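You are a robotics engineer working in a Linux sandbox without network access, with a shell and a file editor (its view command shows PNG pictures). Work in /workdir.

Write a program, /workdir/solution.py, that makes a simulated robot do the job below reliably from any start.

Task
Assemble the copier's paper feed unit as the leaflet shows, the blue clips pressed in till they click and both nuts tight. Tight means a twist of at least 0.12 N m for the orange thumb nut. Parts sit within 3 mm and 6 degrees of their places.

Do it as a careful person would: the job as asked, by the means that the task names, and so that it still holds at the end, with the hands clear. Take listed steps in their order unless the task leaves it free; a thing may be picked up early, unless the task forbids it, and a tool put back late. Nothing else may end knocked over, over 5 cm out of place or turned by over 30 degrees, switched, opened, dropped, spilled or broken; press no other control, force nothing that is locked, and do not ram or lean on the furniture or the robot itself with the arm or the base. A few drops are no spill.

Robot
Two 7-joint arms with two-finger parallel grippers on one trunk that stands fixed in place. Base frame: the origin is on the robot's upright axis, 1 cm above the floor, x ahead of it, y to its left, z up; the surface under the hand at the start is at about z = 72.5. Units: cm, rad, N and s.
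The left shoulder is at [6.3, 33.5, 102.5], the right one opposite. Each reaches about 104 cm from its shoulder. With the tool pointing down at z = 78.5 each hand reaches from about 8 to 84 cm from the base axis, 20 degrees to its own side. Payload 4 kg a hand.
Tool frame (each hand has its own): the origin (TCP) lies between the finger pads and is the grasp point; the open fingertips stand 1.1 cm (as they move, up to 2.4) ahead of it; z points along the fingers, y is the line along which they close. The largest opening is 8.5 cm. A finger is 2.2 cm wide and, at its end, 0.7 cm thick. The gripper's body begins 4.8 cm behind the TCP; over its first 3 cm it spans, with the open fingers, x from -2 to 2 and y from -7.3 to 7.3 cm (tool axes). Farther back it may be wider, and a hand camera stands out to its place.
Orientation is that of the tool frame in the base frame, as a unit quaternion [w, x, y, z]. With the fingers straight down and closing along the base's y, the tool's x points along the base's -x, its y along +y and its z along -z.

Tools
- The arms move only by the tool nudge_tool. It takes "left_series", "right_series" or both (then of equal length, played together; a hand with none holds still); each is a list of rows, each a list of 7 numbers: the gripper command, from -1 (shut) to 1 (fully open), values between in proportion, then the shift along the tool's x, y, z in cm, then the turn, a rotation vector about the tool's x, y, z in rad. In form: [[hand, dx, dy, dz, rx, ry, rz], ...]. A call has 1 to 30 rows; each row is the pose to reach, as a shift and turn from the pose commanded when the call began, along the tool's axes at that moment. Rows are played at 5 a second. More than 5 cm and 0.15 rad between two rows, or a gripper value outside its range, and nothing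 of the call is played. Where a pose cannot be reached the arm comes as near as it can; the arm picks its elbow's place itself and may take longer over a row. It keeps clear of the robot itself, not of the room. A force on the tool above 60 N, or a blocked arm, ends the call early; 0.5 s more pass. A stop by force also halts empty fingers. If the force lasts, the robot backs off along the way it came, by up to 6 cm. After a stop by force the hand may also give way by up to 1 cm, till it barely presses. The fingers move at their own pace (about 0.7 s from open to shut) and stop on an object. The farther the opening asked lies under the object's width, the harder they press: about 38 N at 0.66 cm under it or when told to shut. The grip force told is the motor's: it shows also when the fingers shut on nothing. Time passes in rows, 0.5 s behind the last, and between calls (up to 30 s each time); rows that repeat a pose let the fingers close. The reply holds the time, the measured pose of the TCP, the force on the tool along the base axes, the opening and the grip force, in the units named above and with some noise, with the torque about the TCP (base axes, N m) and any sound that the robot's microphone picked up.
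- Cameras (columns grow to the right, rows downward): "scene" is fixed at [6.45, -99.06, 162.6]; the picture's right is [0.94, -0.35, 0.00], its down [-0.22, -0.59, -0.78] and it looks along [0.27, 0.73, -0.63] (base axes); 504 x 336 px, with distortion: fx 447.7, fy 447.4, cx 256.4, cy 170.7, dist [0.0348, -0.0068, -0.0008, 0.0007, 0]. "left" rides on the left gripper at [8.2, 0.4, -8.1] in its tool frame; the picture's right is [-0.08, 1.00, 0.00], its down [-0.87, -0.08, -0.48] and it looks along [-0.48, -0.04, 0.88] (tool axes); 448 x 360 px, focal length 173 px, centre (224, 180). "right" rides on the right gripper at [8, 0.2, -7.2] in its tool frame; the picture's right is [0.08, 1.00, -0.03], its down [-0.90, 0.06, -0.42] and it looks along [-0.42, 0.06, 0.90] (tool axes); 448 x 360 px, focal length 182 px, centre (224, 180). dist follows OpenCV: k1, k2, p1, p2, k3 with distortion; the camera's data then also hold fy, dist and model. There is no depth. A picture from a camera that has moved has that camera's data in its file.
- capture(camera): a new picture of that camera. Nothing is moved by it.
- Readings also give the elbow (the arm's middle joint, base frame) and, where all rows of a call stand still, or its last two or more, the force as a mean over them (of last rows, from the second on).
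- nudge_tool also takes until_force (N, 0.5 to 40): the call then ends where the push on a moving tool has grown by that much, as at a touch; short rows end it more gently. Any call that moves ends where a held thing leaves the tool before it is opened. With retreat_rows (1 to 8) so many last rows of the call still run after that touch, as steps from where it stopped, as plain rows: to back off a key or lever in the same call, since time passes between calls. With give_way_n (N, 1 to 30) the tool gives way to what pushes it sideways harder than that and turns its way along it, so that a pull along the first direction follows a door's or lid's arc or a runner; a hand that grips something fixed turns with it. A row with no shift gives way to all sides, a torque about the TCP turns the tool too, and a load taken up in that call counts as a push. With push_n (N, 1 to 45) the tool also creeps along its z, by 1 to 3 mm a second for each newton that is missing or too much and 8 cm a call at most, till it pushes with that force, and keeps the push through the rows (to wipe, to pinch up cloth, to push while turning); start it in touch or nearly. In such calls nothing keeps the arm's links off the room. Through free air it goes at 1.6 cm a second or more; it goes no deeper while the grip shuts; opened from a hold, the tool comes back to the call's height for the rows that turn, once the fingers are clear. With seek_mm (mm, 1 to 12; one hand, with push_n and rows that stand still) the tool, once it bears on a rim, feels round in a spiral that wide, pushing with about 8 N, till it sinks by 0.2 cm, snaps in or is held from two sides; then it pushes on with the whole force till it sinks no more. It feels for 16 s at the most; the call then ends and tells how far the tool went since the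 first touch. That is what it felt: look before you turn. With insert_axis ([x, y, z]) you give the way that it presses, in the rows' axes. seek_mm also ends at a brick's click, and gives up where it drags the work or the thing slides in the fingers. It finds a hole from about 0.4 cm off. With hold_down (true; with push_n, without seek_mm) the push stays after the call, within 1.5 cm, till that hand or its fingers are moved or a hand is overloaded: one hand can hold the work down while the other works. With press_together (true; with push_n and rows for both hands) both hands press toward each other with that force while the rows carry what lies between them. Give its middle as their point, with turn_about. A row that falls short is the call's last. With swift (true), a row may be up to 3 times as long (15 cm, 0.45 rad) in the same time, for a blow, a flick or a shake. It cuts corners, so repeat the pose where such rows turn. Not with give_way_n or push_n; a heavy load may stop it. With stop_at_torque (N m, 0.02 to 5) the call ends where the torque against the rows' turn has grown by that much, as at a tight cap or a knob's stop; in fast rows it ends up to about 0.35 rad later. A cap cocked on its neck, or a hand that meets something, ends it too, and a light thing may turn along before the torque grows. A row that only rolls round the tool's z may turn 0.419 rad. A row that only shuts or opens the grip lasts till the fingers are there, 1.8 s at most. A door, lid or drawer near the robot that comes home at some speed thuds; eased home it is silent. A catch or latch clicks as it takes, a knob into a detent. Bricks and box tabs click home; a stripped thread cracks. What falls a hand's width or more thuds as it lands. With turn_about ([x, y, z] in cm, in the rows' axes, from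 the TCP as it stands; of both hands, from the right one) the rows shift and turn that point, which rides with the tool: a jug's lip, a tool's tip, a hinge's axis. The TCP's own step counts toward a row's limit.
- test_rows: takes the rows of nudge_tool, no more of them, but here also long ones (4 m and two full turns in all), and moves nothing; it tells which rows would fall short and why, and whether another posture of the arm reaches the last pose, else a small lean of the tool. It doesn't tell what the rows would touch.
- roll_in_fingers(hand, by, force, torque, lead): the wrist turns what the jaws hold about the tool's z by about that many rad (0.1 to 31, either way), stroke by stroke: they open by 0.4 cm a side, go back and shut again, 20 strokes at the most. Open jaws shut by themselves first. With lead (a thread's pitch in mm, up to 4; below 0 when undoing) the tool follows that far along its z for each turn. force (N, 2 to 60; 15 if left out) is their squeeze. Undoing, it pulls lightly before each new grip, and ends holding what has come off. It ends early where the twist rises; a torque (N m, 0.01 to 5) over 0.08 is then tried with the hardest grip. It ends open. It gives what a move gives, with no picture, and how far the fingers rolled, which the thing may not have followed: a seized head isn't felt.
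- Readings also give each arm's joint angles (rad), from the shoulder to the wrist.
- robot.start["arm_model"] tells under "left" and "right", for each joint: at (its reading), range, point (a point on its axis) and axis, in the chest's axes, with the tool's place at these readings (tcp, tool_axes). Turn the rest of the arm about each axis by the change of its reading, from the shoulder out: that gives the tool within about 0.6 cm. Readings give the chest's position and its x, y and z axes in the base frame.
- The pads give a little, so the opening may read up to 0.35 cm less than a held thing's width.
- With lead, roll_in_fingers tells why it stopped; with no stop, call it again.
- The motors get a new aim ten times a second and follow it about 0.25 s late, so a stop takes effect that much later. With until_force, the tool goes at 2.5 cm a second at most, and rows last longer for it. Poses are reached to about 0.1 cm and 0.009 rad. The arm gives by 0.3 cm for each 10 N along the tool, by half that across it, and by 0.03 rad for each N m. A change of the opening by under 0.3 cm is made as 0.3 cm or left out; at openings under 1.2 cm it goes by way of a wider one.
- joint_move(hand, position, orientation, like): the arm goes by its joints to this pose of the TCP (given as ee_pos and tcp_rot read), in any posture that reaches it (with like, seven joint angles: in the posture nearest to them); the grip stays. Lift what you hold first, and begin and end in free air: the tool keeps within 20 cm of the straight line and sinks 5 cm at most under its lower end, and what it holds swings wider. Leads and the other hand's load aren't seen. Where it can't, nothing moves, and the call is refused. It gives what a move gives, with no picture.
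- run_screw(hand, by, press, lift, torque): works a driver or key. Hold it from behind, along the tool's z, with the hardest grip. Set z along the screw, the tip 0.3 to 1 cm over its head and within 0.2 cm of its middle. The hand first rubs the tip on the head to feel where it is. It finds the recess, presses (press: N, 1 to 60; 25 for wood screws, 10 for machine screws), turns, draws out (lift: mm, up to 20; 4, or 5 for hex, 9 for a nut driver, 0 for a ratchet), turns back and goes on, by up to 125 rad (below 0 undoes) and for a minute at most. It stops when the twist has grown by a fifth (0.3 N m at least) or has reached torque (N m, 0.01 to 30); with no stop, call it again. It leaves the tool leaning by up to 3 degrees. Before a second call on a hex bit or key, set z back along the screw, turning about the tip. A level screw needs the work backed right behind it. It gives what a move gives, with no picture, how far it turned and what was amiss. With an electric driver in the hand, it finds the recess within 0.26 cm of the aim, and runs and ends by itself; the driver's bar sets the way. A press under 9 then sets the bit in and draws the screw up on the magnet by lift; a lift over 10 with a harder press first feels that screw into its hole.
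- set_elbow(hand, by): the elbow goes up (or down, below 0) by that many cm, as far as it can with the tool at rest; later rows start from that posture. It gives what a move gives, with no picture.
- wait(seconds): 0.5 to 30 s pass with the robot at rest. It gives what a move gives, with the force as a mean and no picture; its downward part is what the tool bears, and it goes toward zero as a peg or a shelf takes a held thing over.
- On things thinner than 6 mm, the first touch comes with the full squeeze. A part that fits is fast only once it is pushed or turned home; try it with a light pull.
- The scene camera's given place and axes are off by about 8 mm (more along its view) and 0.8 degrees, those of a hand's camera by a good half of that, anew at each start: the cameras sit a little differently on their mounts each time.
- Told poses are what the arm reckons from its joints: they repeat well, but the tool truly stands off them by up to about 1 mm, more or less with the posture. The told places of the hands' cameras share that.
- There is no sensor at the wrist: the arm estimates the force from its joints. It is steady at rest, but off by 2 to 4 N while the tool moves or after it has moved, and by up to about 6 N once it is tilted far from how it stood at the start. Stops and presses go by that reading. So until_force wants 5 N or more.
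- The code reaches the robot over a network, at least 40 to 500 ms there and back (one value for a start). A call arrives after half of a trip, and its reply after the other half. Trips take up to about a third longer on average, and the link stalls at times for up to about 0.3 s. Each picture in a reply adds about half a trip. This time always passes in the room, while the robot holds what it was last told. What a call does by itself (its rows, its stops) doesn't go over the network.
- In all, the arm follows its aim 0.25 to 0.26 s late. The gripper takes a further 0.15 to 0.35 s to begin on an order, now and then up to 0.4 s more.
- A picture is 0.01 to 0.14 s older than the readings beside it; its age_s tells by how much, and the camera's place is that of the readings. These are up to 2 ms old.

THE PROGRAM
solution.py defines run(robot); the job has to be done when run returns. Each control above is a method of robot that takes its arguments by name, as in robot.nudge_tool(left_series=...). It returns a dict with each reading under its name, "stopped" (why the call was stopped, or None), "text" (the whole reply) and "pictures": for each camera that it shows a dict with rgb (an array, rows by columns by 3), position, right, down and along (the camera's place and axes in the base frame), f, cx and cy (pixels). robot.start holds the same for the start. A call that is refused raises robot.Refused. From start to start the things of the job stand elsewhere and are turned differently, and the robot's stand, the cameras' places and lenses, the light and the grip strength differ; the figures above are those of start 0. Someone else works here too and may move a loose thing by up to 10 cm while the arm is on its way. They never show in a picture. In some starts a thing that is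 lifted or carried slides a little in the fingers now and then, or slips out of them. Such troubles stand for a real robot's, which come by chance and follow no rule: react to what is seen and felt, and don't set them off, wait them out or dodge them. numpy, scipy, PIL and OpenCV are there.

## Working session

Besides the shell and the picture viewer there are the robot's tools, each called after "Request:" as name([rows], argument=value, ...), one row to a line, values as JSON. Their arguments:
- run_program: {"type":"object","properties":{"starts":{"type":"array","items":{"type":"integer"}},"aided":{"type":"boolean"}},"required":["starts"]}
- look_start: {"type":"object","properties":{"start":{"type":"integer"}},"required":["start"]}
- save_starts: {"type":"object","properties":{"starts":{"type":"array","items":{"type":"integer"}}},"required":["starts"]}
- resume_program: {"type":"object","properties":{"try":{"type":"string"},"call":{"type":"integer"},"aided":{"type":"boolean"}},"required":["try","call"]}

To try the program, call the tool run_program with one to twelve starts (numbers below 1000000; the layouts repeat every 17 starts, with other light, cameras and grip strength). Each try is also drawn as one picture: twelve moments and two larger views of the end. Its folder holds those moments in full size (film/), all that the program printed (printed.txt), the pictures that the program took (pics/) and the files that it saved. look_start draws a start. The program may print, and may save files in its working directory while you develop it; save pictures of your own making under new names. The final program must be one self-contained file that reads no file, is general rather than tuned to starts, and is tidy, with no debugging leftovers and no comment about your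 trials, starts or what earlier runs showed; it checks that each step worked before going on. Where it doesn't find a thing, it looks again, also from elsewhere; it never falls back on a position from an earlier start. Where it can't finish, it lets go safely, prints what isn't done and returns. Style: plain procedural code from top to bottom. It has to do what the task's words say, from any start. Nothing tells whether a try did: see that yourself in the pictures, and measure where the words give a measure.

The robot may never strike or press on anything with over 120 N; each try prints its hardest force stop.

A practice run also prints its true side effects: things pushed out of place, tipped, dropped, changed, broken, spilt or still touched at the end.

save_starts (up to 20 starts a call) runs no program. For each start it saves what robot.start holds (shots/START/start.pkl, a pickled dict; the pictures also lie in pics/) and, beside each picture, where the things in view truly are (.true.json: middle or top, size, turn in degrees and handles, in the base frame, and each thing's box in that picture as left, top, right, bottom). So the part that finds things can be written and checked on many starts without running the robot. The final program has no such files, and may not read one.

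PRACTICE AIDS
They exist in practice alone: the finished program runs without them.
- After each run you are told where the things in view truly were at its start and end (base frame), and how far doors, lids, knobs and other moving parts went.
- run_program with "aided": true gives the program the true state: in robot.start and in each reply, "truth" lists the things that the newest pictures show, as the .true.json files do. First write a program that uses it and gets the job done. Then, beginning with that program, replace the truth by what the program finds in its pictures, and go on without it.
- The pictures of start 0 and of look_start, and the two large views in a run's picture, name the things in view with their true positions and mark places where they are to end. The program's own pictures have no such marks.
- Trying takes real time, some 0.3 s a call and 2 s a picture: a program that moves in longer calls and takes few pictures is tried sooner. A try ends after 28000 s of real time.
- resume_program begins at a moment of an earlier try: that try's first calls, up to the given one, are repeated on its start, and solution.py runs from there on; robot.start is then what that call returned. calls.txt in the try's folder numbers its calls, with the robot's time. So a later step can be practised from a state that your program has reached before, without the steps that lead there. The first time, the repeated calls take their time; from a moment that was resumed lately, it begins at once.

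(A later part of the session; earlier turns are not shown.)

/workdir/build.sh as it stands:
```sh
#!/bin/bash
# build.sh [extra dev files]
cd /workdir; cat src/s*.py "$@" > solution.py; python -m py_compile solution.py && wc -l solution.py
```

```bash
cd /workdir && cat src/s4_find.py src/s5_plan.py
```

```text
# ---------------------------------------------------------------- finding the parts

CELL = 0.15
MAP_X, MAP_Y = span(54, CELL), span(25, CELL) - 3
UPRIGHT, ON_HEAD, ON_END, ON_SIDE = 0 * X, np.pi * X, np.pi / 2 * X, np.pi / 2 * Y
RESTS = {  # how each kind can lie, best first, with the turn about the vertical after which it looks the same
    "spring": [(UPRIGHT, 0), (ON_END, np.pi)],
    "pad": [(UPRIGHT, np.pi), (ON_END, 2 * np.pi), (ON_HEAD, np.pi)],
    "bearing": [(UPRIGHT, np.pi), (ON_END, 2 * np.pi), (ON_SIDE, 2 * np.pi), (ON_HEAD, np.pi)],
    "green shaft": [(UPRIGHT, 2 * np.pi)],
    "black shaft": [(UPRIGHT, 2 * np.pi)],
    "clip": [(UPRIGHT, np.pi), (1.68 * Y, 2 * np.pi), (ON_HEAD, np.pi), (2.11 * X, 2 * np.pi)],
    "guide": [(UPRIGHT, np.pi)],
    "nut": [(UPRIGHT, 0), (ON_END, 2 * np.pi), (ON_HEAD, 0)],
}
CUES = {  # what gives a kind away from above: a likeness, the solids that have it and their height; the least match
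    "green shaft": ("green", "green", 3.0, 6.0),
    "black shaft": ("black", "black", 3.0, 6.0),
    "guide": ("pale", "grey", 1.2, 15.0),
    "clip": ("blue", "blue", 0.8, 0.8),
    "nut": ("orange", "orange", 1.0, 1.2),
    "pad": ("warm", "cork", 1.3, 6.0),
    "bearing": ("glint", "white", 1.3, 2.8),
    "spring": ("glint", "steel", 0.8, 1.0),
}


def edge_maps(view, colour):
    """For 16 outward directions: how much each pixel looks like an edge, or like the rim of a colour."""
    if ("edges", colour) not in view.maps:
        image = view.image if colour is None else likeness(view, colour)
        gx, gy = (cv2.Sobel(image, cv2.CV_32F, d, 1 - d) / 8 for d in (1, 0))
        slopes = [cv2.addWeighted(gx, np.cos(a), gy, np.sin(a), 0) for a in np.arange(8) * np.pi / 8]
        if colour is None:
            strength = np.sqrt(np.einsum("kijc,kijc->kij", slopes, slopes) / 3)
            strength = np.maximum(strength - np.roll(strength, 4, 0), 0)
            maps = np.tile(strength / (strength + 7), (2, 1, 1))
        else:
            maps = np.clip(3 * np.r_[slopes, -np.array(slopes)], 0, 1)
        view.maps["edges", colour] = np.pad((255 * maps).astype(np.uint8), ((0, 0), (40, 40), (40, 40)))
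    return view.maps["edges", colour]


def match(shape, pose, view, offsets, screens):
    """How well the shape matches the picture when it is shifted by each offset: about its matching outline, in cm."""
    to_camera = inv(camera(view))
    edge = outline(shape, view, to_camera @ pose, screens)
    middle = apply(to_camera, at(pose))
    moves = pixels(view, apply(to_camera, at(pose) + offsets)) - pixels(view, middle)
    reach = min(int(np.abs(moves).max()) + 1, 40)
    u, v = np.round(edge.uv).astype(int).T + 40 - reach
    weight = (edge.length * middle[2] / view.f).astype(np.float32)
    score = np.zeros((2 * reach + 1,) * 2, np.float32)
    for colour in [None] + [c for c in set(edge.colours) if likeness(view, c) is not None]:
        k = weight > 0 if colour is None else edge.rim & (edge.colours == colour)
        windows = np.lib.stride_tricks.sliding_window_view(edge_maps(view, colour), score.shape, (1, 2))
        direction = np.round(heading(edge.normal[k].T) * 8 / np.pi).astype(int) % 16
        score += np.tensordot(weight[k], windows[direction, v[k], u[k]], 1) / 255 - 0.25 * weight[k].sum()
    return sample(score, (moves + reach)[None])[0]


def refine(shape, pose, views, spread, reaches=(3, 2, 1.5), screens=()):
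    """The pose near a given one that fits the pictures best, its match, and the share of its outline that agrees."""
    def moved(x):
        return shift(x[:3]) @ turned(pose, x[3:])

    def trace(view, placed):
        return outline(shape, view, placed, screens)

    to_cameras = [inv(camera(view)) for view in views]
    x, agree = adjust([(view, trace) for view in views], lambda x: to_cameras @ moved(x), spread, reaches)
    score = np.mean([match(shape, moved(x), view, np.zeros((1, 3)), screens) for view in views])
    return Record(pose=moved(x), score=score, agree=agree.mean())


def best(fits):
    return max(fits, key=lambda fit: fit.score)


def neighbours(spot, radius, but=None):
    """The frame and the known parts near a spot."""
    return [thing for thing in [job.frame] + job.parts if thing is not but
            and outside(thing.shape, apply(inv(thing.pose), [spot]))[0] < radius]


def sweep(shape, poses, views, offsets, screens=()):
    """Each pose, shifted by the offset at which it matches best."""
    scores = [sum(match(shape, pose, view, offsets, screens) for view in views) for pose in poses]
    return [Record(pose=shift(offsets[s.argmax()]) @ pose, score=s.max()) for pose, s in zip(poses, scores)]


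def recognise(kind, spot, views, radius=1.0):
    """The best way to explain the pictures by a part of this kind that rests near the spot."""
    shape, screens, board = job.shapes[kind], neighbours(spot, 4), job.frame.pose[2, 3]
    offsets = grid(span(radius, 0.1), span(radius, 0.1), np.arange(-0.6, 1.1, 0.2))
    guesses = []
    for rest, period in RESTS[kind]:
        middle = shift([spot[0], spot[1], board - apply(turn(rest), shape.corners)[:, 2].min()])
        count = int(period / max(0.22 / shape.high.max(), 0.05)) + 1
        tried = sweep(shape, [middle @ turn(Z * k * period / count) @ turn(rest) for k in range(count)], views,
                      offsets, screens)
        guesses += [t for k, t in enumerate(tried) if t is best([t, tried[k - 1], tried[(k + 1) % count]])]
    guesses = sorted(guesses, key=lambda guess: -guess.score)[:4]
    flat = best(refine(shape, guess.pose, views, [0.3, 0.3, 0.2, 1e-4, 1e-4, 0.2], (4, 3, 2, 1.5), screens)
                for guess in guesses)
    tilts = [turn(Z * k * np.pi / 3)[:3, 0] * 0.35 / shape.high.max() for k in range(6)]
    guesses += sweep(shape, [turned(guess.pose, tilt) for guess in guesses for tilt in tilts], views,
                     grid(*[span(0.4, 0.1)] * 3), screens)
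    leaning = best(refine(shape, guess.pose, views, [0.3] * 6, (4, 3, 2, 2, 1.5), screens)
                   for guess in sorted(guesses, key=lambda guess: -guess.score)[:3])
    fit = leaning if leaning.score > 1.1 * flat.score + 0.2 else flat
    return Record(kind=kind, shape=shape, seat=None, **vars(fit))


def clarity(view, points):
    """How well a picture shows each point: best from near and from above."""
    seen = apply(inv(camera(view)), points)
    u, v = pixels(view, seen).T
    inside = ramp(np.minimum(np.minimum(v, view.centre[1] + 28 - v), view.centre[0] - abs(u - view.centre[0])), 0, 20)
    return inside * (20 * (camera(view)[2, 3] - points[:, 2]) / (seen ** 2).sum(1)) ** 3


def plan_map(views, colour, height):
    """A colour's likeness on a level above the board, seen from above."""
    points = apply(job.frame.pose, grid(MAP_X, MAP_Y, [height]))
    total, weights = 0, 1e-3
    for view in views:
        weight = clarity(view, points).reshape(len(MAP_X), -1)
        uv = pixels(view, apply(inv(camera(view)), points)).reshape(len(MAP_X), -1, 2)
        total, weights = total + weight * sample(likeness(view, colour), uv), weights + weight
    return (total / weights).astype(np.float32)


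def covers(thing, spots, margin):
    """Which spots lie over or under a thing."""
    corners = apply(inv(job.frame.pose) @ thing.pose, thing.shape.corners)[:, :2].astype(np.float32)
    middle, size, angle = cv2.minAreaRect(corners)
    local = apply(turn(-Z * np.radians(angle)) @ inv(job.frame.pose @ shift([*middle, 0])), spots)
    return (abs(local[:, :2]) < np.array(size) / 2 + margin).all(1)


def likely_spots(kind, views, count):
    """The places where the map looks most like a part of this kind and no known part lies."""
    cue, colour, height, _ = CUES[kind]
    body, cells = job.shapes[kind].by_colour[colour], apply(job.frame.pose, grid(MAP_X, MAP_Y, [height]))
    like = plan_map(views, cue, height)
    for thing in job.parts + [job.frame] * (cue in ("black", "pale", "glint")):
        if thing is job.frame or thing.seat is None or thing.kind == kind:
            like[covers(thing, cells, 0.5).reshape(like.shape)] = 0
    if cue == "glint":
        dull = np.maximum(plan_map(views, "pale", height), plan_map(views, "black", height))
        like *= 1 - cv2.dilate(cv2.morphologyEx(dull, cv2.MORPH_OPEN, np.ones((31, 1))), np.ones((3, 3)))
    size = span(body.high[:2].max() + 1.5, CELL)
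    score = 0
    for yaw in np.arange(0, np.pi, 0.5 / body.high.max()):
        gap = outside(body, apply(turn(Z * yaw), grid(size, size, [body.low[2] * 0.7 + body.high[2] * 0.3])))
        inner, outer = gap < 0.05, (gap > 0.3) & (gap < 1.0)
        kernel = (inner / inner.sum() - outer / outer.sum()).reshape(len(size), -1)
        score = np.maximum(score, cv2.filter2D(like, -1, kernel))
    score, spots = (score * ((MAP_Y > -24) & ((MAP_Y < 18) | (abs(MAP_X[:, None]) > 24)))).ravel(), []
    while len(spots) < count and score.max() > 0.04:
        spots.append(cells[score.argmax()])
        score[norm(cells - spots[-1], axis=1) < max(1.5, body.high.max() + 0.3)] = 0
    return spots


def clearest(views, spot):
    ranked = sorted(((clarity(view, spot[None])[0], view) for view in views), key=lambda pair: -pair[0])
    return [view for clear, view in ranked[:3] if clear >= 0.1 * ranked[0][0]]


def take_stock(views, spots=None):
    """Adds to the known parts those that are missing and show in the pictures."""
    for kind, (_, _, _, least) in CUES.items():
        missing = len(SEATS[kind]) - sum(part.kind == kind for part in job.parts)
        if missing and views:
            found = [recognise(kind, spot, clearest(views, spot))
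                     for spot in spots or likely_spots(kind, views, missing + 2)]
            for part in sorted(found, key=lambda part: -part.score):
                if missing and part.score > least and not neighbours(at(part.pose), 0.25):
                    job.parts.append(part)
                    missing -= 1
            log("stock", kind, [round(float(p.score), 1) for p in found], missing)


def look_at(arm, target, distance, asides=(0.0,), lean=0.0):
    """Pictures of a place, taken from the first side that the hand can reach; none if there is no such side."""
    make_room(arm)
    arm.opening = 8.5
    for more, yaw in product((0, -0.25, 0.25, -0.5, 0.5), (np.pi, arm.side * np.pi / 2, -arm.side * np.pi / 2, 0)):
        poses = [viewpoint(arm, target, yaw, lean + more, distance, aside) for aside in asides]
        if all(in_range(arm, pose) and hand_fits(arm, pose, 8.5, 0.8) for pose in poses) and try_travel(arm, poses[0]):
            return [snap(arm)] + [snap(arm) for pose in poses[1:] if try_travel(arm, pose)]
    return []


def survey():
    """Finds all the loose parts anew."""
    views = []
    for arm in job.arms[::-1]:
        for x, rows in ((7, (-17, -3, 11)), (21, (11, -3, -17)), (35, (-17, -3, 11))):
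            for y in rows:
                views += look_at(arm, apply(job.frame.pose, [-arm.side * x, y, 0]), 22)
    job.parts = [part for part in job.parts if part.seat is not None]
    take_stock(views)


def nearest_arms(spot):
    return sorted(job.arms, key=lambda arm: norm(spot - arm.shoulder))


def look_closely(spot, distance, aside):
    """Two pictures of a spot, by the nearer hand if it can."""
    for arm, farther in product(nearest_arms(spot), (0, 3, 7)):
        views = look_at(arm, spot, distance + farther, (-aside, aside))
        if views:
            return views
    return []


def loose(kind):
    return [part for part in job.parts if part.kind == kind and part.seat is None]


def forget(part):
    job.parts, job.last_seen = [other for other in job.parts if other is not part], at(part.pose)


def inspect(part):
    """Looks closely at a loose part and gives it as it lies now."""
    views = look_closely(at(part.pose), 15.5 + 0.3 * part.shape.high.max(), 0.15 if part.kind == "spring" else 0.28)
    forget(part)
    seen = views and recognise(part.kind, at(part.pose), views)
    log("inspect", part.kind, job.count, seen and (apply(inv(job.frame.pose), at(seen.pose)).round(2).tolist(), rest_of(seen), round(float(np.degrees(np.arccos(seen.pose[2, 2])))), round(float(seen.score), 1), round(float(seen.agree), 2), truly(seen)))
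    if not seen or seen.score < CUES[part.kind][3]:
        raise Setback(f"the {part.kind} is not where it was")
    job.parts.append(seen)
    return seen


def search(kind):
    """Looks for a missing part: round where it was last seen, then everywhere, then closely inside the frame."""
    spot = job.last_seen * [1, 1, 0] + Z * job.frame.pose[2, 3]
    if job.setbacks < 3:
        take_stock([view for ahead in (-6, 6) for view in look_closely(spot + X * ahead, 23, 0.25)])
    if not loose(kind):
        survey()
    if not loose(kind):
        views = [view for spot in apply(job.frame.pose, grid([-7, 7], [-6, 0], [0]))
                 for view in look_closely(spot, 21, 0.2)]
        take_stock(views, list(apply(job.frame.pose, grid(span(12, 2), span(4, 2), [1]))))
    if not loose(kind):
        raise Setback(f"no {kind} is to be seen")


# ---------------------------------------------------------------- choosing a grip

PINCHES = {  # closing axis, width, the point between the pads, how far the tips may go past it; the first is for fitting
    "spring": [(Y, 1.32, (0, 0, 0.15), 0.55)],
    "pad": [(Y, 1.8, (0, 0, 0), 0.45), (X, 4.0, (0, 0, 0), 0.45)],
    "bearing": [(X, 1.51, (0, 0, 0.2), 0.6), (Y, 2.2, (0, 0, 0.2), 0.6), (Z, 1.8, (0, 0, 0), 0.4)],
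    "green shaft": [(Y, 2.58, (0.4, 0, 0), 0.8)],
    "black shaft": [(Y, 0.8, (1.0, 0, 0), 0.7)],
    "clip": [(Y, 1.76, (0, 0, 0.65), 0.65), (Y, 3.0, (0, 0, -0.24), 0.4), (X, 1.36, (0, 0, -0.24), 0.4),
             (Z, 1.92, (0, 0, 0), 0.4)],
    "guide": [(Y, 0.38, (0, 0, 0.35), 0.42), (Y, 3.0, (0, 0, -0.3), 0.4)],
    "nut": [(Y, 1.98, (0, 0, 0.3), 0.5)],
}
HOVER = 5.0


def symmetries(kind):
    if kind in ROUND:
        return [turn(Z * k * np.pi / 6) for k in range(12)]
    if "shaft" in kind:
        return [turn(X * roll) for roll in (0, -0.2, 0.2, -0.4, 0.4)]
    return [np.eye(4), turn(Z * np.pi)]


def lean_of(pose):
    return np.arccos(np.clip(-pose[2, 2], -1, 1))


def backed(pose, distance):
    return pose @ shift(-Z * distance)


def grips(part, pinches, leans):
    """The ways to take a part as it lies: for each, the tool's pose in the part's axes with the tips at the point."""
    found = []
    for (rank, (axis, width, point, depth)), same in product(enumerate(pinches), symmetries(part.kind)):
        axis, down = same[:3, :3] @ axis, -part.pose[2, :3]
        for sign, lean in product(SIDES if "shaft" in part.kind or axis[2] else [1], leans):
            if abs(axis @ down) < 0.45:
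                pose, along = shift(job.scale * np.array(point)), unit(down - axis * (axis @ down))
                pose[:3, :3] = np.c_[np.cross(sign * axis, along), sign * axis, along]
                if along[2] < -0.9 and "shaft" not in part.kind:
                    pose = turned(pose, swing(along, -Z))
                pose = backed(pose @ turn(Y * lean), fingertip(width * job.scale) + 0.35 * abs(np.sin(2 * lean)))
                found.append(Record(pose=pose, width=width * job.scale, depth=depth * job.scale, cost=0.3 * rank))
    return found


def effort(arm, pose):
    """How awkward a pose is for an arm."""
    stretch = norm(wrist(arm, pose))
    return (2 * lean_of(pose) + max(twist(arm, pose) - 2.0, 0) + 0.02 * stretch
            + 0.15 * max(stretch - 68, 32 - stretch, 0))


def bites(arm, part, grip):
    """The tool's poses in the part's axes, deepest first, at which the open fingers find room round it."""
    fingers, found = make_shape(finger_solids(grip.width + 0.1), 0.4), []
    if hand_fits(arm, backed(part.pose @ grip.pose, HOVER - grip.depth), 8.5, 0.4):
        for depth, aside in product(np.arange(grip.depth, 0.05, -0.07), (0, -0.3, 0.3, -0.6, 0.6)):
            pose = grip.pose @ shift([aside, 0, depth])
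            if gap_between(fingers, part.pose @ pose, part) > 0.04:
                found += [(abs(aside) / 2 - depth - spare / 3, pose, spare) for spare in (1.0, 0.5)]
    return (bite for _, *bite in sorted(found, key=lambda bite: bite[0])
            if hand_fits(arm, part.pose @ bite[0], grip.width + bite[1], 0.1, part))


def plan_move(part, targets, pinches, leans):
    """The easiest hand and grip that take a part to one of the targets, each given as (pose, cost); or None."""
    options, chance = [], np.random.default_rng(job.setbacks)
    for arm, grip in product(job.arms, grips(part, pinches, leans)):
        start = part.pose @ grip.pose
        if in_range(arm, start) and in_range(arm, backed(start, HOVER)):
            ends = [(cost, pose @ same) for pose, cost in targets for same in symmetries(part.kind)]
            ends = [(cost + effort(arm, end @ grip.pose) + 0.1 * norm(turn_of(inv(part.pose) @ end)), end)
                    for cost, end in ends if lean_of(end @ grip.pose) < 1.1 and in_range(arm, end @ grip.pose)]
            ends = sorted(ends, key=lambda end: end[0])[:24]
            if ends:
                cost = grip.cost + effort(arm, start) + ends[0][0] + 0.5 * max(job.setbacks - 1, 0) * chance.random()
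                options.append((cost, arm, grip, [end for _, end in ends]))
    tests = 0
    for _, arm, grip, ends in sorted(options, key=lambda option: option[0]):
        clear = ((pose, spare, end) for pose, spare in bites(arm, part, grip) for end in ends
                 if hand_fits(arm, end @ pose, grip.width + 0.6, 0.1, part))
        for pose, spare, end in islice(clear, 2 if tests < 24 else 0):
            start, tests = part.pose @ pose, tests + 1
            laden = Record(**{**vars(arm), "held": part, "in_hand": inv(pose), "width": grip.width})
            make_room(arm)
            if reachable(arm, route(arm, arm.pose, backed(start, HOVER)) + [start] + route(laden, start, end @ pose)):
                return Record(arm=arm, part=part, grip=pose, width=grip.width, spare=spare, target=end)


def rest_of(part):
    """Which of its kind's ways of lying a part is nearest to."""
    return int(np.argmax([max((turn(rest) @ same)[2, :3] @ part.pose[2, :3] for same in symmetries(part.kind))
                          for rest, _ in RESTS[part.kind]]))


def free_places(part, rest):
    """Poses, with their costs, in which the part would lie that way on a clear patch of the board."""
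    spots = apply(job.frame.pose, grid(span(33, 1), np.arange(-14, 12), [0.4]))
    room = np.min([outside(thing.shape, apply(inv(thing.pose), spots))
                   for thing in [job.frame, job.fixtures] + job.parts if thing is not part], 0)
    handy = np.mean([arm.shoulder for arm in job.arms], 0) + 40 * X
    cost = (0.5 * np.maximum(5 - room, 0) + 0.02 * norm(spots - at(part.pose), axis=1)
            + 0.03 * norm((spots - handy)[:, :2], axis=1) + 100 * (room < part.shape.high.max() + 0.5))
    height = -apply(turn(rest), part.shape.corners)[:, 2].min() - 0.4
    places = []
    for _ in range(4):
        spot = spots[cost.argmin()]
        places += [(shift(spot + Z * height) @ turn(Z * yaw) @ turn(rest), cost.min())
                   for yaw in np.arange(8) * np.pi / 4 if cost.min() < 100]
        cost[norm(spots - spot, axis=1) < 8] = 200
    return places


def plan_righting(part):
    """A move that sets the part down nearer to upright."""
    for rest, _ in RESTS[part.kind][:rest_of(part)]:
        plan = plan_move(part, free_places(part, rest), PINCHES[part.kind], (-1.0, -0.9, -0.55, 0.55, 0.9, 1.0))
        if plan:
            return plan


def plan_shifting(part):
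    """A move that sets the part down the same way up where it is easier to take, with its top to one side."""
    places = [(pose, cost + 3 * abs(pose[0, 2]) + (norm(at(pose) - at(part.pose)) < 4))
              for pose, cost in free_places(part, RESTS[part.kind][rest_of(part)][0])]
    return plan_move(part, places, PINCHES[part.kind], (0, -0.25, 0.25, -0.5, 0.5, -0.75, 0.75))
```

```bash
cd /workdir && cat src/s6_job.py dev/dbg.py dev/x4.py dev/lib.py dev/t_plan.py dev/show.py
```

```text
# ---------------------------------------------------------------- taking and fitting a part

ENTRY = {"spring": 0.8, "pad": 0.5, "bearing": 2.4, "green shaft": 1.05, "black shaft": 1.05, "clip": 0.54,
         "guide": 1.25, "nut": 0.84}  # how far above its seat a part can first touch
THREAD = 0.5  # how far a nut is screwed down
NUT_TORQUE = 0.2


def pick(plan):
    arm, part = plan.arm, plan.part
    arm.opening = 8.5
    travel(arm, backed(part.pose @ plan.grip, HOVER))
    seen = refine(part.shape, part.pose, [snap(arm)], [0.15, 0.15, 0.005, 1e-4, 1e-4, 0.02],
                  screens=neighbours(at(part.pose), 4, part))
    log("hover", job.count, at(seen.pose) - at(part.pose), seen.agree, seen.score / part.score)
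    if seen.agree < 0.55 * part.agree or norm(at(seen.pose) - at(part.pose)) > 0.4:
        raise Setback(f"the {part.kind} has moved")
    part.pose, arm.opening = seen.pose, plan.width + plan.spare
    grasp = part.pose @ plan.grip
    play(arm, [arm.pose] + path(arm, [backed(grasp, 2.5)], 1.5))
    if not glide(arm, grasp, 0.5, until_force=8) and norm(at(measured(arm)) - at(grasp)) > 0.2:
        raise Setback(f"the fingers met something beside the {part.kind}")
    width = set_opening(arm, 0)
    log("grip", width, plan.width, float(reading(arm, "gripper_force")))
    if not -0.35 < width - plan.width < 0.15 or width < 0.2:
        set_opening(arm, max(width + 0.4, plan.width + plan.spare))
        raise Setback(f"the fingers missed the {part.kind}")
    arm.held, arm.width, arm.taken_from = part, width, part.pose
    arm.in_hand = shift(at(inv(measured(arm)) @ grasp) * [1, 0, 1]) @ inv(plan.grip)
    glide(arm, shift(Z * 1.5) @ arm.pose, 0.8)


def check_hold(arm):
    """Measures how the part sits in the fingers, and gives the picture."""
    part, view = arm.held, snap(arm)
    in_tool = [Record(**{**vars(view), "tool": np.eye(4)})]
    firm = refine(part.shape, arm.in_hand, in_tool, [0.012, 0.012, 0.012, 0.002, 0.002, 0.002])
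    guesses = sweep(part.shape, [turned(arm.in_hand, Y * a / part.shape.high.max()) for a in span(0.9, 0.15)],
                    in_tool, grid(span(0.8, 0.05), [0], span(0.8, 0.05)))
    slid = best(refine(part.shape, guess.pose, in_tool, [0.2, 0.012, 0.2, 0.002, 0.2, 0.002], (4, 3, 2, 1.5))
                for guess in sorted(guesses, key=lambda guess: -guess.score)[:3])
    fit = slid if slid.score > 1.2 * firm.score + 0.7 and slid.agree > firm.agree + 0.1 else firm
    log("hold", view.n, *[(at(f.pose - arm.in_hand).round(2).tolist(), round(float(turn_of(f.pose @ inv(arm.in_hand))[1]), 2), round(float(f.score), 1), round(float(f.agree), 2)) for f in (firm, slid)], "SLID" if fit is slid else "", truly(Record(**{**vars(part), "pose": view.tool @ fit.pose})))
    arm.in_hand, part.pose = fit.pose, view.tool @ fit.pose
    return view


def aim(arm, seat):
    """The tool's pose that puts the held part in its seat, by one picture of both the part and the frame."""
    view, screens = check_hold(arm), neighbours(at(job.frame.pose), 12, job.frame)

    def moved(x):
        return shift(at(seat)) @ nudged(x) @ shift(-at(seat))

    x, agree = adjust([(view, lambda view, placed: frame_outline(view, placed, screens))],
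                      lambda x: [inv(camera(view)) @ moved(x) @ job.frame.pose], [0.1] * 3 + [0.002, 0.002, 0.005],
                      (4, 3, 2, 1.5))
    log("frame", x, agree)
    goal = moved(x * (agree[0] > 0.4)) @ seat @ inv(arm.in_hand)
    if not hand_fits(arm, goal, arm.width, -0.05):
        raise Setback(f"the {arm.held.kind} sits badly in the fingers")
    return goal


def lower(arm, goal):
    """Goes down toward the goal till something bears, and gives the height left."""
    glide(arm, shift(-Z * 0.35) @ goal, 0.15, until_force=6)
    log("lowered", at(measured(arm)) - at(goal))
    return measured(arm)[2, 3] - goal[2, 3]


def feel_in(arm, goal, enough):
    """Lowers the held part. While it bears on a rim, it circles under a light push till it sinks in."""
    height = lower(arm, goal)
    for radius in (0.06, 0.1, 0.14, 0.18, 0.23, 0.28):
        if height < enough:
            break
        play(arm, [shift([radius * np.cos(a), radius * np.sin(a), height - 0.18]) @ goal for a in np.arange(10) * 0.7])
        log("ring", radius, at(measured(arm)) - at(goal), reading(arm, "wrist_force"))
        if measured(arm)[2, 3] - goal[2, 3] < height - 0.07:
            glide(arm, shift(Z * (height - 0.2)) @ goal)
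            height = lower(arm, goal)
    return height < enough


def let_go(arm):
    arm.held.pose, arm.held = measured(arm) @ arm.in_hand, None
    set_opening(arm, arm.width + 0.6)
    glide(arm, backed(arm.pose, HOVER), 1.0)


def press_clip(arm):
    for force in (25, 45, 45):
        if not any(sound in job.sounds for sound in ("snap", "click")):
            play(arm, [arm.pose] * 10, push_n=force)
            log("push", force, job.sounds)
    if not any(sound in job.sounds for sound in ("snap", "click")):
        raise Setback("the clip did not click")


def tighten_nut(arm, goal):
    """Runs the nut down its stud and tightens it."""
    rolled = 0.0
    for _ in range(10):
        job.reply = job.robot.roll_in_fingers(hand=arm.name, by=31, torque=NUT_TORQUE, lead=0.8)
        rolled += job.reply["fingers rolled"]
        arm.pose, arm.opening = measured(arm), arm.width + 0.8
        log("roll", rolled, at(measured(arm)) - at(goal), job.reply["stopped"], job.reply.get("heard"))
        if "rose to the torque" in (job.reply["stopped"] or ""):
            return
        glide(arm, shift(Z * max(THREAD - rolled * 0.08 / (2 * np.pi), 0.1)) @ goal)
    raise Setback("the nut did not come tight")


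def sits(part, views):
    """Whether the pictures show a part in its seat."""
    seen = refine(part.shape, part.seat, views, [0.05] * 3 + [0.01] * 3, screens=neighbours(at(part.seat), 12, part))
    log("sits", part.kind, job.count, at(seen.pose) - at(part.seat), seen.score, seen.agree, truly(part))
    return seen.agree > 0.35 and norm(at(seen.pose) - at(part.seat)) < 0.35


def fit_part(plan):
    arm, part = plan.arm, plan.part
    entry, job.sounds = ENTRY[part.kind] * job.scale, ""
    for _ in range(2):
        travel(arm, shift(Z * (entry + 1.5)) @ plan.target @ inv(arm.in_hand))
        goal = aim(arm, plan.target)
        glide(arm, shift(Z * (entry + 0.5)) @ goal, 0.5)
        goal = aim(arm, plan.target)
        glide(arm, shift(Z * (entry + 0.25)) @ goal)
        if feel_in(arm, goal, THREAD + 0.15 if part.kind == "nut" else 0.25):
            break
        glide(arm, shift(Z * (entry + 1.5)) @ goal, 0.5)
    else:
        raise Setback(f"the {part.kind} did not go in")
    if part.kind == "clip":
        press_clip(arm)
    if part.kind == "nut":
        tighten_nut(arm, goal)
    let_go(arm)
    part.pose = part.seat = plan.target
    if not sits(part, [snap(arm)]) and not sits(part, look_closely(at(part.seat), 16, 0.2) or [snap(arm)]):
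        forget(part)
        raise Setback(f"the {part.kind} is not in its seat")


def set_down(arm, place):
    travel(arm, shift(Z * 1.5) @ place @ inv(arm.in_hand))
    check_hold(arm)
    goal = place @ inv(arm.in_hand)
    glide(arm, shift(Z * 0.6) @ goal, 0.5)
    if lower(arm, goal) > 0.2:
        lower(arm, goal)
    let_go(arm)


def recover(arm):
    """Frees a hand after a setback: what it holds goes back where it lay, and what it lost counts as missing."""
    try:
        if arm.held and reading(arm, "gripper_width") > 0.2:
            glide(arm, shift(Z * 3) @ arm.pose, 1.0)
            set_down(arm, arm.taken_from)
    except (Setback, job.robot.Refused):
        pass
    if arm.held:
        part, arm.held = arm.held, None
        part.pose = measured(arm) @ arm.in_hand
        forget(part)
        if reading(arm, "gripper_width") > 0.2:
            glide(arm, shift(Z * (job.frame.pose[2, 3] - part.pose[2, 3])) @ arm.pose, 0.3, until_force=6)
        set_opening(arm, arm.width + 0.6)
    if arm.pose[2, 3] < job.frame.pose[2, 3] + 12:
        glide(arm, backed(arm.pose, 3), 1.0)


# ---------------------------------------------------------------- the job

def open_seats(kind):
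    seats = [job.frame.pose @ shift(job.scale * np.array(place)) for place in SEATS[kind]]
    taken = [at(part.seat) for part in job.parts if part.seat is not None]
    return [seat for seat in seats if all(norm(at(seat) - place) > 0.1 for place in taken)]


def advance(kind):
    """Fits one part of this kind, or makes one move that is needed before that."""
    if not loose(kind):
        search(kind)
    part = inspect(loose(kind)[-1 - job.setbacks // 2 % len(loose(kind))])
    seats = [(seat, 0.05 * norm(at(seat) - at(part.pose))) for seat in open_seats(kind)]
    plan = rest_of(part) == 0 and plan_move(part, seats, PINCHES[kind][:1], (0, -0.2, 0.2))
    if plan:
        log("plan fit", plan.arm.name, at(inv(plan.grip)), split(plan.arm, part.pose @ plan.grip)[3:], split(plan.arm, plan.target @ plan.grip)[3:])
        pick(plan)
        fit_part(plan)
        return
    plan = plan_righting(part) or plan_shifting(part)
    for other in neighbours(at(part.pose), 3.5, part):
        if not plan and other.seat is None and other.kind not in LONG:
            plan = plan_shifting(inspect(other))
    if not plan:
        raise Setback(f"no hand can take the {kind}")
    log("plan move", plan.part.kind, plan.arm.name, plan.width, at(inv(plan.grip)), split(plan.arm, plan.part.pose @ plan.grip)[3:], split(plan.arm, plan.target @ plan.grip))
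    pick(plan)
    set_down(plan.arm, plan.target)


def assemble():
    """Fits the parts in the leaflet's order, and stops at the first kind that cannot be fitted."""
    job.last_seen = at(job.frame.pose)
    survey()
    for kind in SEATS:
        for _ in range(12 + 6 * len(SEATS[kind])):
            if not open_seats(kind) or job.setbacks > 8:
                break
            checkpoint(kind)
            try:
                advance(kind)
                job.setbacks = 0
            except (Setback, job.robot.Refused) as setback:
                log("SETBACK", setback)
                job.setbacks, job.trouble = job.setbacks + 1, setback
                for arm in job.arms:
                    recover(arm)
        if open_seats(kind):
            return


def run(robot):
    set_up(robot)
    if not find_frame():
        print("Nothing is done: the feed unit's frame was not found.")
        return
    assemble()
    for arm in job.arms:
        park(arm)
    left = [f"{len(open_seats(kind))} x {kind}" for kind in SEATS if open_seats(kind)]
    print(f"Not fitted: {', '.join(left)} ({job.trouble})." if left else "The feed unit is assembled.")

import pickle, time
np.set_printoptions(suppress=True, linewidth=170, precision=3)
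job.count = 0
job.tag = ""
def log(*a):
    with open("log.txt", "a") as f: print("%.0f c%d" % (job.reply.get("clock", 0), job.calls), *[round(float(x), 2) if isinstance(x, (float, np.floating)) else x for x in a], file=f)
def snap(arm):
    r = job.robot.capture(camera=arm.name)
    job.count += 1
    job.truth = r.get("truth") or []
    pickle.dump(dict(pic=r["pictures"][arm.name], truth=job.truth, tag=job.tag, reply={k: v for k, v in job.reply.items() if k not in ("pictures", "truth")},
                     arm={k: v for k, v in vars(arm).items() if k not in ("held", "shapes")}, frame=(job.frame.pose, job.scale),
                     held=arm.held and {k: v for k, v in vars(arm.held).items() if k not in ("shape", "views")},
                     parts=[{k: v for k, v in vars(p).items() if k not in ("shape", "views")} for p in job.parts]), open("v%03d.pkl" % job.count, "wb"))
    v = make_view(arm, r["pictures"][arm.name]); v.n = job.count
    return v
job.calls = 0
class Counted:
    def __init__(self, robot): self.r = robot; self.start = robot.start; self.Refused = robot.Refused
    def __getattr__(self, name):
        def f(**kw):
            job.calls += 1
            r = getattr(self.r, name)(**kw)
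            if name in ("nudge_tool", "roll_in_fingers", "wait"):
                h = kw.get("hand") or ("left" if "left_series" in kw else "right")
                opts = {k: v for k, v in kw.items() if "series" not in k}
                extra = {k: v for k, v in r.items() if v and not k.startswith(("left_", "right_", "chest")) and "joints allow" not in k and k not in ("text", "clock", "pictures", "truth") and not k.startswith("stopped ")}
                if "as was asked" in extra.get("stopped", ""): extra["stopped"] = "touch"
                with open("moves.txt", "a") as o:
                    print(job.calls, r.get("clock"), h[0], name[:5], len(kw.get(h + "_series", [])), opts or "", np.round(apply(inv(job.frame.pose), r[h + "_ee_pos"]), 2), "F", r[h + "_wrist_force"], "w", r[h + "_gripper_width"], r[h + "_gripper_force"], extra or "", file=o)
            elif name == "test_rows" and "fall short" in r["text"]:
                with open("moves.txt", "a") as o: print(job.calls, "test", r["text"][:170], file=o)
            return r
        return f

def checkpoint(tag):
    job.tag = tag
    log("==", tag, "cpu", round(time.process_time()))
NAMES={'pad spring':'spring','cork separation pad':'pad','white bearing':'bearing','green pick roller shaft':'green shaft','black transport roller shaft':'black shaft','paper guide':'guide','blue bearing clip':'clip','orange thumb nut':'nut'}
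def truly(p):
    mid = apply(p.pose, (p.shape.low + p.shape.high) / 2)
    ts = [t for t in job.truth if NAMES.get(t["name"]) == p.kind]
    if not ts: return "T?"
    t = min(ts, key=lambda t: norm(t["centre"] - mid))
    return "T%s t%d" % ((t["centre"] - mid).round(1).tolist(), t["tilt"])
_survey, _run = survey, run
def survey():
    tag, job.tag = job.tag, "survey"; _survey(); job.tag = tag
def run(robot):
    _run(Counted(robot))
    log("END", [k for k in SEATS if open_seats(k)])
    if "extra" in globals(): extra()
_tn = tighten_nut
def tighten_nut(arm, goal):
    job.nut = arm, goal
    _tn(arm, goal)
def extra():
    if open_seats("nut"): return
    arm, goal = job.nut
    arm.opening = 3
    travel(arm, shift(Z * 3) @ goal); glide(arm, goal, 0.5); set_opening(arm, 0)
    o = []
    for k in range(22):
        play(arm, [arm.pose @ turn(Z * (0 if k == 0 else 0.01 if k < 8 else 0.04 if k < 16 else 0.14))] * 2)
        snap(arm); ts = [t["yaw"] for t in job.truth if "nut" in t["name"] and norm(t["centre"] - at(goal)) < 4]
        o.append("%.2f/%s%s" % (reading(arm, "wrist_torque")[2], ts and int(ts[0]), job.reply.get("heard") or ""))
    log("TORQUE", *o)
    set_opening(arm, 3); glide(arm, backed(arm.pose, 8))
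import os; os.environ['OPENBLAS_NUM_THREADS']='1'
import glob,pickle,json,time,sys
for _f in sorted(glob.glob('/workdir/src/s*.py')): exec(compile(open(_f).read(),_f,'exec'))
np.set_printoptions(suppress=True,linewidth=170,precision=3)
def sheet(ims,cols,out,W=None,H=None):
    W=W or max(i.shape[1] for i in ims); H=H or max(i.shape[0] for i in ims)
    o=np.zeros((H*((len(ims)+cols-1)//cols),W*cols,3),np.uint8)
    for k,i in enumerate(ims):
        s=min(W/i.shape[1],H/i.shape[0]); i=cv2.resize(i,(max(1,int(i.shape[1]*s)),max(1,int(i.shape[0]*s))),interpolation=cv2.INTER_AREA if s<1 else cv2.INTER_CUBIC)
        o[k//cols*H:k//cols*H+i.shape[0],k%cols*W:k%cols*W+i.shape[1]]=i
    cv2.imwrite(out,o[...,::-1])
def draw(v,items,s=4,crop=8,text=None,bare=False):
    im=cv2.resize(np.clip(v.image,0,255).astype(np.uint8),None,fx=s,fy=s,interpolation=cv2.INTER_CUBIC); allp=[]
    if bare: v=Record(**{**vars(v),'hand':make_shape([box('black',90,91,90,91,90,91)],10)})
    for shape,pose in items:
        e=outline(shape,v,inv(camera(v))@pose); allp.append(pixels(v,apply(inv(camera(v))@pose,shape.corners)))
        for p,k in zip(e.uv,e.rim): cv2.circle(im,tuple(np.round(((p+.5)*s-.5)*16).astype(int)),16,(255,0,0) if k else (0,255,0),-1,cv2.LINE_AA,4)
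    if crop and allp:
        p=np.vstack(allp); lo=np.clip(p.min(0)-crop,0,[440,350]); hi=np.maximum(p.max(0)+crop,lo+8); im=im[int(lo[1]*s):int(hi[1]*s),int(lo[0]*s):int(hi[0]*s)]
    im=im[::-1,::-1].copy()
    if text: cv2.putText(im,text,(2,int(im.shape[1]/14)),0,im.shape[1]/450,(255,0,255),max(1,int(im.shape[1]/250)),cv2.LINE_AA)
    return im
def q2T(p,q):
    M=shift(p); M[:3,:3]=Rotation.from_quat(np.roll(q,-1)).as_matrix(); return M
NAMES={'pad spring':'spring','cork separation pad':'pad','white bearing':'bearing','green pick roller shaft':'green shaft','black transport roller shaft':'black shaft','paper guide':'guide','blue bearing clip':'clip','orange thumb nut':'nut'}
def set_scale(pose,s):
    if abs(getattr(job,'_s',0)-s)>1e-3:
        job._s=s; set_frame(pose,s)
        job.shapes={k:make_shape(v,0.25 if 'shaft' in k or k=='guide' else 0.14,s) for k,v in part_solids().items()}
    job.frame.pose=job.room.pose=job.fixtures.pose=pose
def loadv(f,arms=None):
    d=pickle.load(open(f,'rb')); job.reply=d['reply']; set_scale(*d['frame']); arm=Record(**d['arm'],shapes={})
    v=make_view(arm,d['pic']); v.d=d; v.tag=d['tag']; v.n=int(f[-7:-4])
    job.parts=[Record(**p,shape=job.shapes[p['kind']]) for p in d['parts']]
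    arm.held=d['held'] and Record(**d['held'],shape=job.shapes[d['held']['kind']])
    return v
def load_run(d,tag):
    out=[]
    for f in sorted(glob.glob(d+'/v*.pkl')):
        if pickle.load(open(f,'rb'))['tag']==tag: out.append(loadv(f))
        elif out: break
    return out
def truths(views):
    T={}
    for v in views:
        for t in v.d['truth']:
            if t['name'] in NAMES: T[(NAMES[t['name']],)+tuple(t['centre'])]=t
    return T
def log(*a): print(*a)
from lib import *
class R:
    Refused=KeyError
    def test_rows(s,**k): return dict(text='')
import lib; lib.make_room=lambda a:0
for d in sys.argv[1:]:
    V=load_run(d,'survey'); T=truths(V); job.parts=[]; t=time.time(); take_stock(V); job.robot=R(); job.arms=[V[-1].arm,V[0].arm]
    print(d,len(job.parts),time.time()-t)
    for p in job.parts:
        mid=apply(p.pose,(p.shape.low+p.shape.high)/2); e=min([norm(mid-k[1:]) for k in T if k[0]==p.kind],default=99); t=time.time()
        plan=rest_of(p)==0 and plan_move(p,[(s,0) for s in open_seats(p.kind)],PINCHES[p.kind][:1],[0]); how='direct' if plan else 'regrasp'
        plan=plan or plan_regrasp(p)
        print(' ',p.kind,'e%.2f s%.1f'%(e,p.score),rest_of(p),how,plan and (plan.arm.name,round(float(plan.width),2),at(inv(plan.grip)).round(2).tolist(),'%.2f %.2f'%(lean_of(p.pose@plan.grip),lean_of(plan.target@plan.grip))),'%.1fs'%(time.time()-t))
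from lib import *
# show.py [-f] [-n] run:n,n,n ...   (-f full picture, -n no overlay)
ims=[]; full='-f' in sys.argv; bare='-n' in sys.argv
for a in sys.argv[1:]:
    if a[0]=='-': continue
    d,ns=a.split(':'); r,s=d.split('_')
    for n in ns.split(','):
        v=loadv('/workdir/runs/%03d_start%s/v%03d.pkl'%(int(r),s,int(n)))
        items=[] if bare else [(v.arm.held.shape,v.tool@v.arm.in_hand)] if v.arm.held else [(p.shape,p.pose) for p in job.parts]
        im=draw(v,items,s=2 if full else 4,crop=0)
        im=im[2*110:] if full else im[4*95:4*245,4*124:4*324]
        im=im.copy(); cv2.putText(im,d+':'+n,(5,25),0,.9,(255,0,255),2); ims.append(im)
sheet(ims,2 if full else 3,'/workdir/tmp/a.png',*((760,424) if full else (520,390)))
```

```bash
cd /workdir/dev && sed -i 's/plan=plan or plan_regrasp(p)/plan=plan or plan_righting(p) or plan_shifting(p)/; s/job.robot=R();/job.robot=R(); job.setbacks=0;/; s/PINCHES\[p.kind\]\[:1\],\[0\])/PINCHES[p.kind][:1],[0,-.2,.2])/' t_plan.py && ls ../runs && OPENBLAS_NUM_THREADS=1 timeout 560 python t_plan.py ../runs/009_start{8,13}
```

```text
002_start0
003_start0
004_start0
006_start0
007_start0
008_start0
008_start13
009_start0
009_start13
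009_start8
010_start0
010_start3
011_start0
stock green shaft [13.9, 14.2, 11.8] 0
stock black shaft [13.4, -6.8, -7.9] 0
stock guide [38.9, 3.8, 2.3] 0
stock clip [2.8, 2.9, 3.9, 3.6, 3.8, 3.2] 0
stock nut [3.0, 2.9, 0.5, 0.6] 0
stock pad [11.5, 5.9, 4.3] 0
stock bearing [7.5, 7.2, 7.2, 0.9, 6.1, 2.1] 0
stock spring [2.6, 0.6, 0.3] 0
../runs/009_start8 15 27.225157499313354
  green shaft e0.06 s14.2 0 direct ('left', 2.47, [-0.38, -0.0, 1.65], '0.02 0.01') 0.3s
  black shaft e0.07 s13.4 0 direct ('right', 0.77, [0.96, 0.0, 1.78], '0.00 0.00') 0.2s
  guide e0.10 s38.9 0 direct ('left', 0.36, [-0.0, 0.0, 2.37], '0.00 0.00') 0.2s
  clip e0.04 s3.9 1 regrasp ('right', 1.68, [0.14, 0.0, 2.95], '0.90 0.78') 0.5s
  clip e0.05 s3.6 1 regrasp ('right', 1.68, [0.14, 0.0, 2.95], '0.90 0.78') 0.5s
  clip e0.11 s3.2 1 regrasp ('right', 1.68, [1.22, 0.0, 1.89], '0.00 0.00') 0.9s
  clip e0.02 s2.9 1 regrasp ('right', 1.68, [-1.22, -0.0, 1.89], '0.00 0.00') 0.8s
  nut e0.06 s3.0 0 direct ('right', 1.9, [0.0, 0.0, 2.25], '0.00 0.00') 0.5s
  nut e0.03 s2.9 0 direct ('right', 1.9, [0.0, 0.0, 2.25], '0.00 0.00') 0.6s
  pad e0.08 s11.5 0 direct ('right', 1.72, [-0.0, 0.0, 2.01], '0.07 0.00') 0.1s
  bearing e0.07 s7.5 0 direct ('right', 1.45, [0.0, -0.0, 2.07], '0.00 0.00') 0.2s
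  bearing e0.09 s7.2 2 regrasp ('right', 2.11, [-0.16, 0.0, 2.48], '0.55 1.02') 0.3s
  bearing e0.07 s7.2 0 direct ('right', 1.45, [0.0, 0.0, 2.07], '0.00 0.00') 0.1s
  bearing e0.05 s6.1 0 direct ('left', 1.45, [0.0, -0.0, 2.21], '0.00 0.00') 0.2s
  spring e0.09 s2.6 0 direct ('right', 1.26, [-0.0, -0.0, 2.07], '0.00 0.00') 0.7s
stock green shaft [12.5, 12.7, 5.2] 0
stock black shaft [16.1, -6.1, -6.5] 0
stock guide [31.4, 8.6, 6.1] 0
stock clip [3.5, 3.4, 1.7, 3.4, 3.4, 3.1] 0
stock nut [3.5, 3.1, 0.9, 0.8] 0
stock pad [9.4, 9.6, 7.3] 0
stock bearing [4.4, 8.3, 6.4, 5.9, 0.6, 2.7] 0
stock spring [2.1, 1.7, 1.8] 0
../runs/009_start13 15 26.24147891998291
  green shaft e0.07 s12.7 0 direct ('left', 2.38, [-0.37, -0.0, 1.68], '0.29 0.00') 0.3s
  black shaft e0.09 s16.1 0 direct ('right', 0.74, [0.92, 0.0, 1.8], '0.00 0.20') 0.2s
  guide e0.08 s31.4 0 direct ('left', 0.35, [0.0, 0.0, 2.37], '0.00 0.00') 0.1s
  clip e0.08 s3.5 0 direct ('right', 1.62, [0.0, -0.0, 2.44], '0.00 0.00') 0.2s
  clip e0.04 s3.4 1 regrasp ('right', 1.62, [-1.2, -0.0, 1.92], '0.00 0.00') 0.4s
  clip e0.69 s3.4 0 direct ('left', 1.62, [-0.12, 0.0, 2.57], '0.26 0.20') 0.2s
  clip e0.15 s1.7 1 regrasp ('right', 1.62, [-0.18, 0.0, 2.89], '0.90 0.78') 0.4s
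  nut e0.08 s3.5 0 direct ('right', 1.83, [-0.0, -0.0, 2.26], '0.00 0.00') 0.3s
  nut e0.08 s3.1 0 direct ('right', 1.83, [0.0, -0.0, 2.26], '0.00 0.00') 0.4s
  pad e0.14 s9.6 0 direct ('right', 1.66, [-0.0, 0.0, 2.03], '0.05 0.00') 0.1s
  bearing e0.08 s8.3 0 direct ('right', 1.39, [-0.0, -0.0, 2.15], '0.00 0.00') 0.2s
  bearing e0.09 s6.4 0 regrasp ('right', 2.03, [-0.05, -0.0, 2.23], '0.25 0.25') 0.2s
  bearing e0.10 s5.9 0 direct ('left', 1.39, [-0.0, 0.0, 2.08], '0.00 0.00') 0.1s
  bearing e0.08 s4.4 0 direct ('left', 1.39, [-0.0, 0.0, 2.08], '0.00 0.00') 0.1s
  spring e0.15 s2.1 0 direct ('right', 1.22, [0.0, -0.0, 2.08], '0.00 0.00') 0.3s
```

```bash
cd /workdir && ./build.sh dev/dbg.py dev/x4.py
```

```text
1440 solution.py
```

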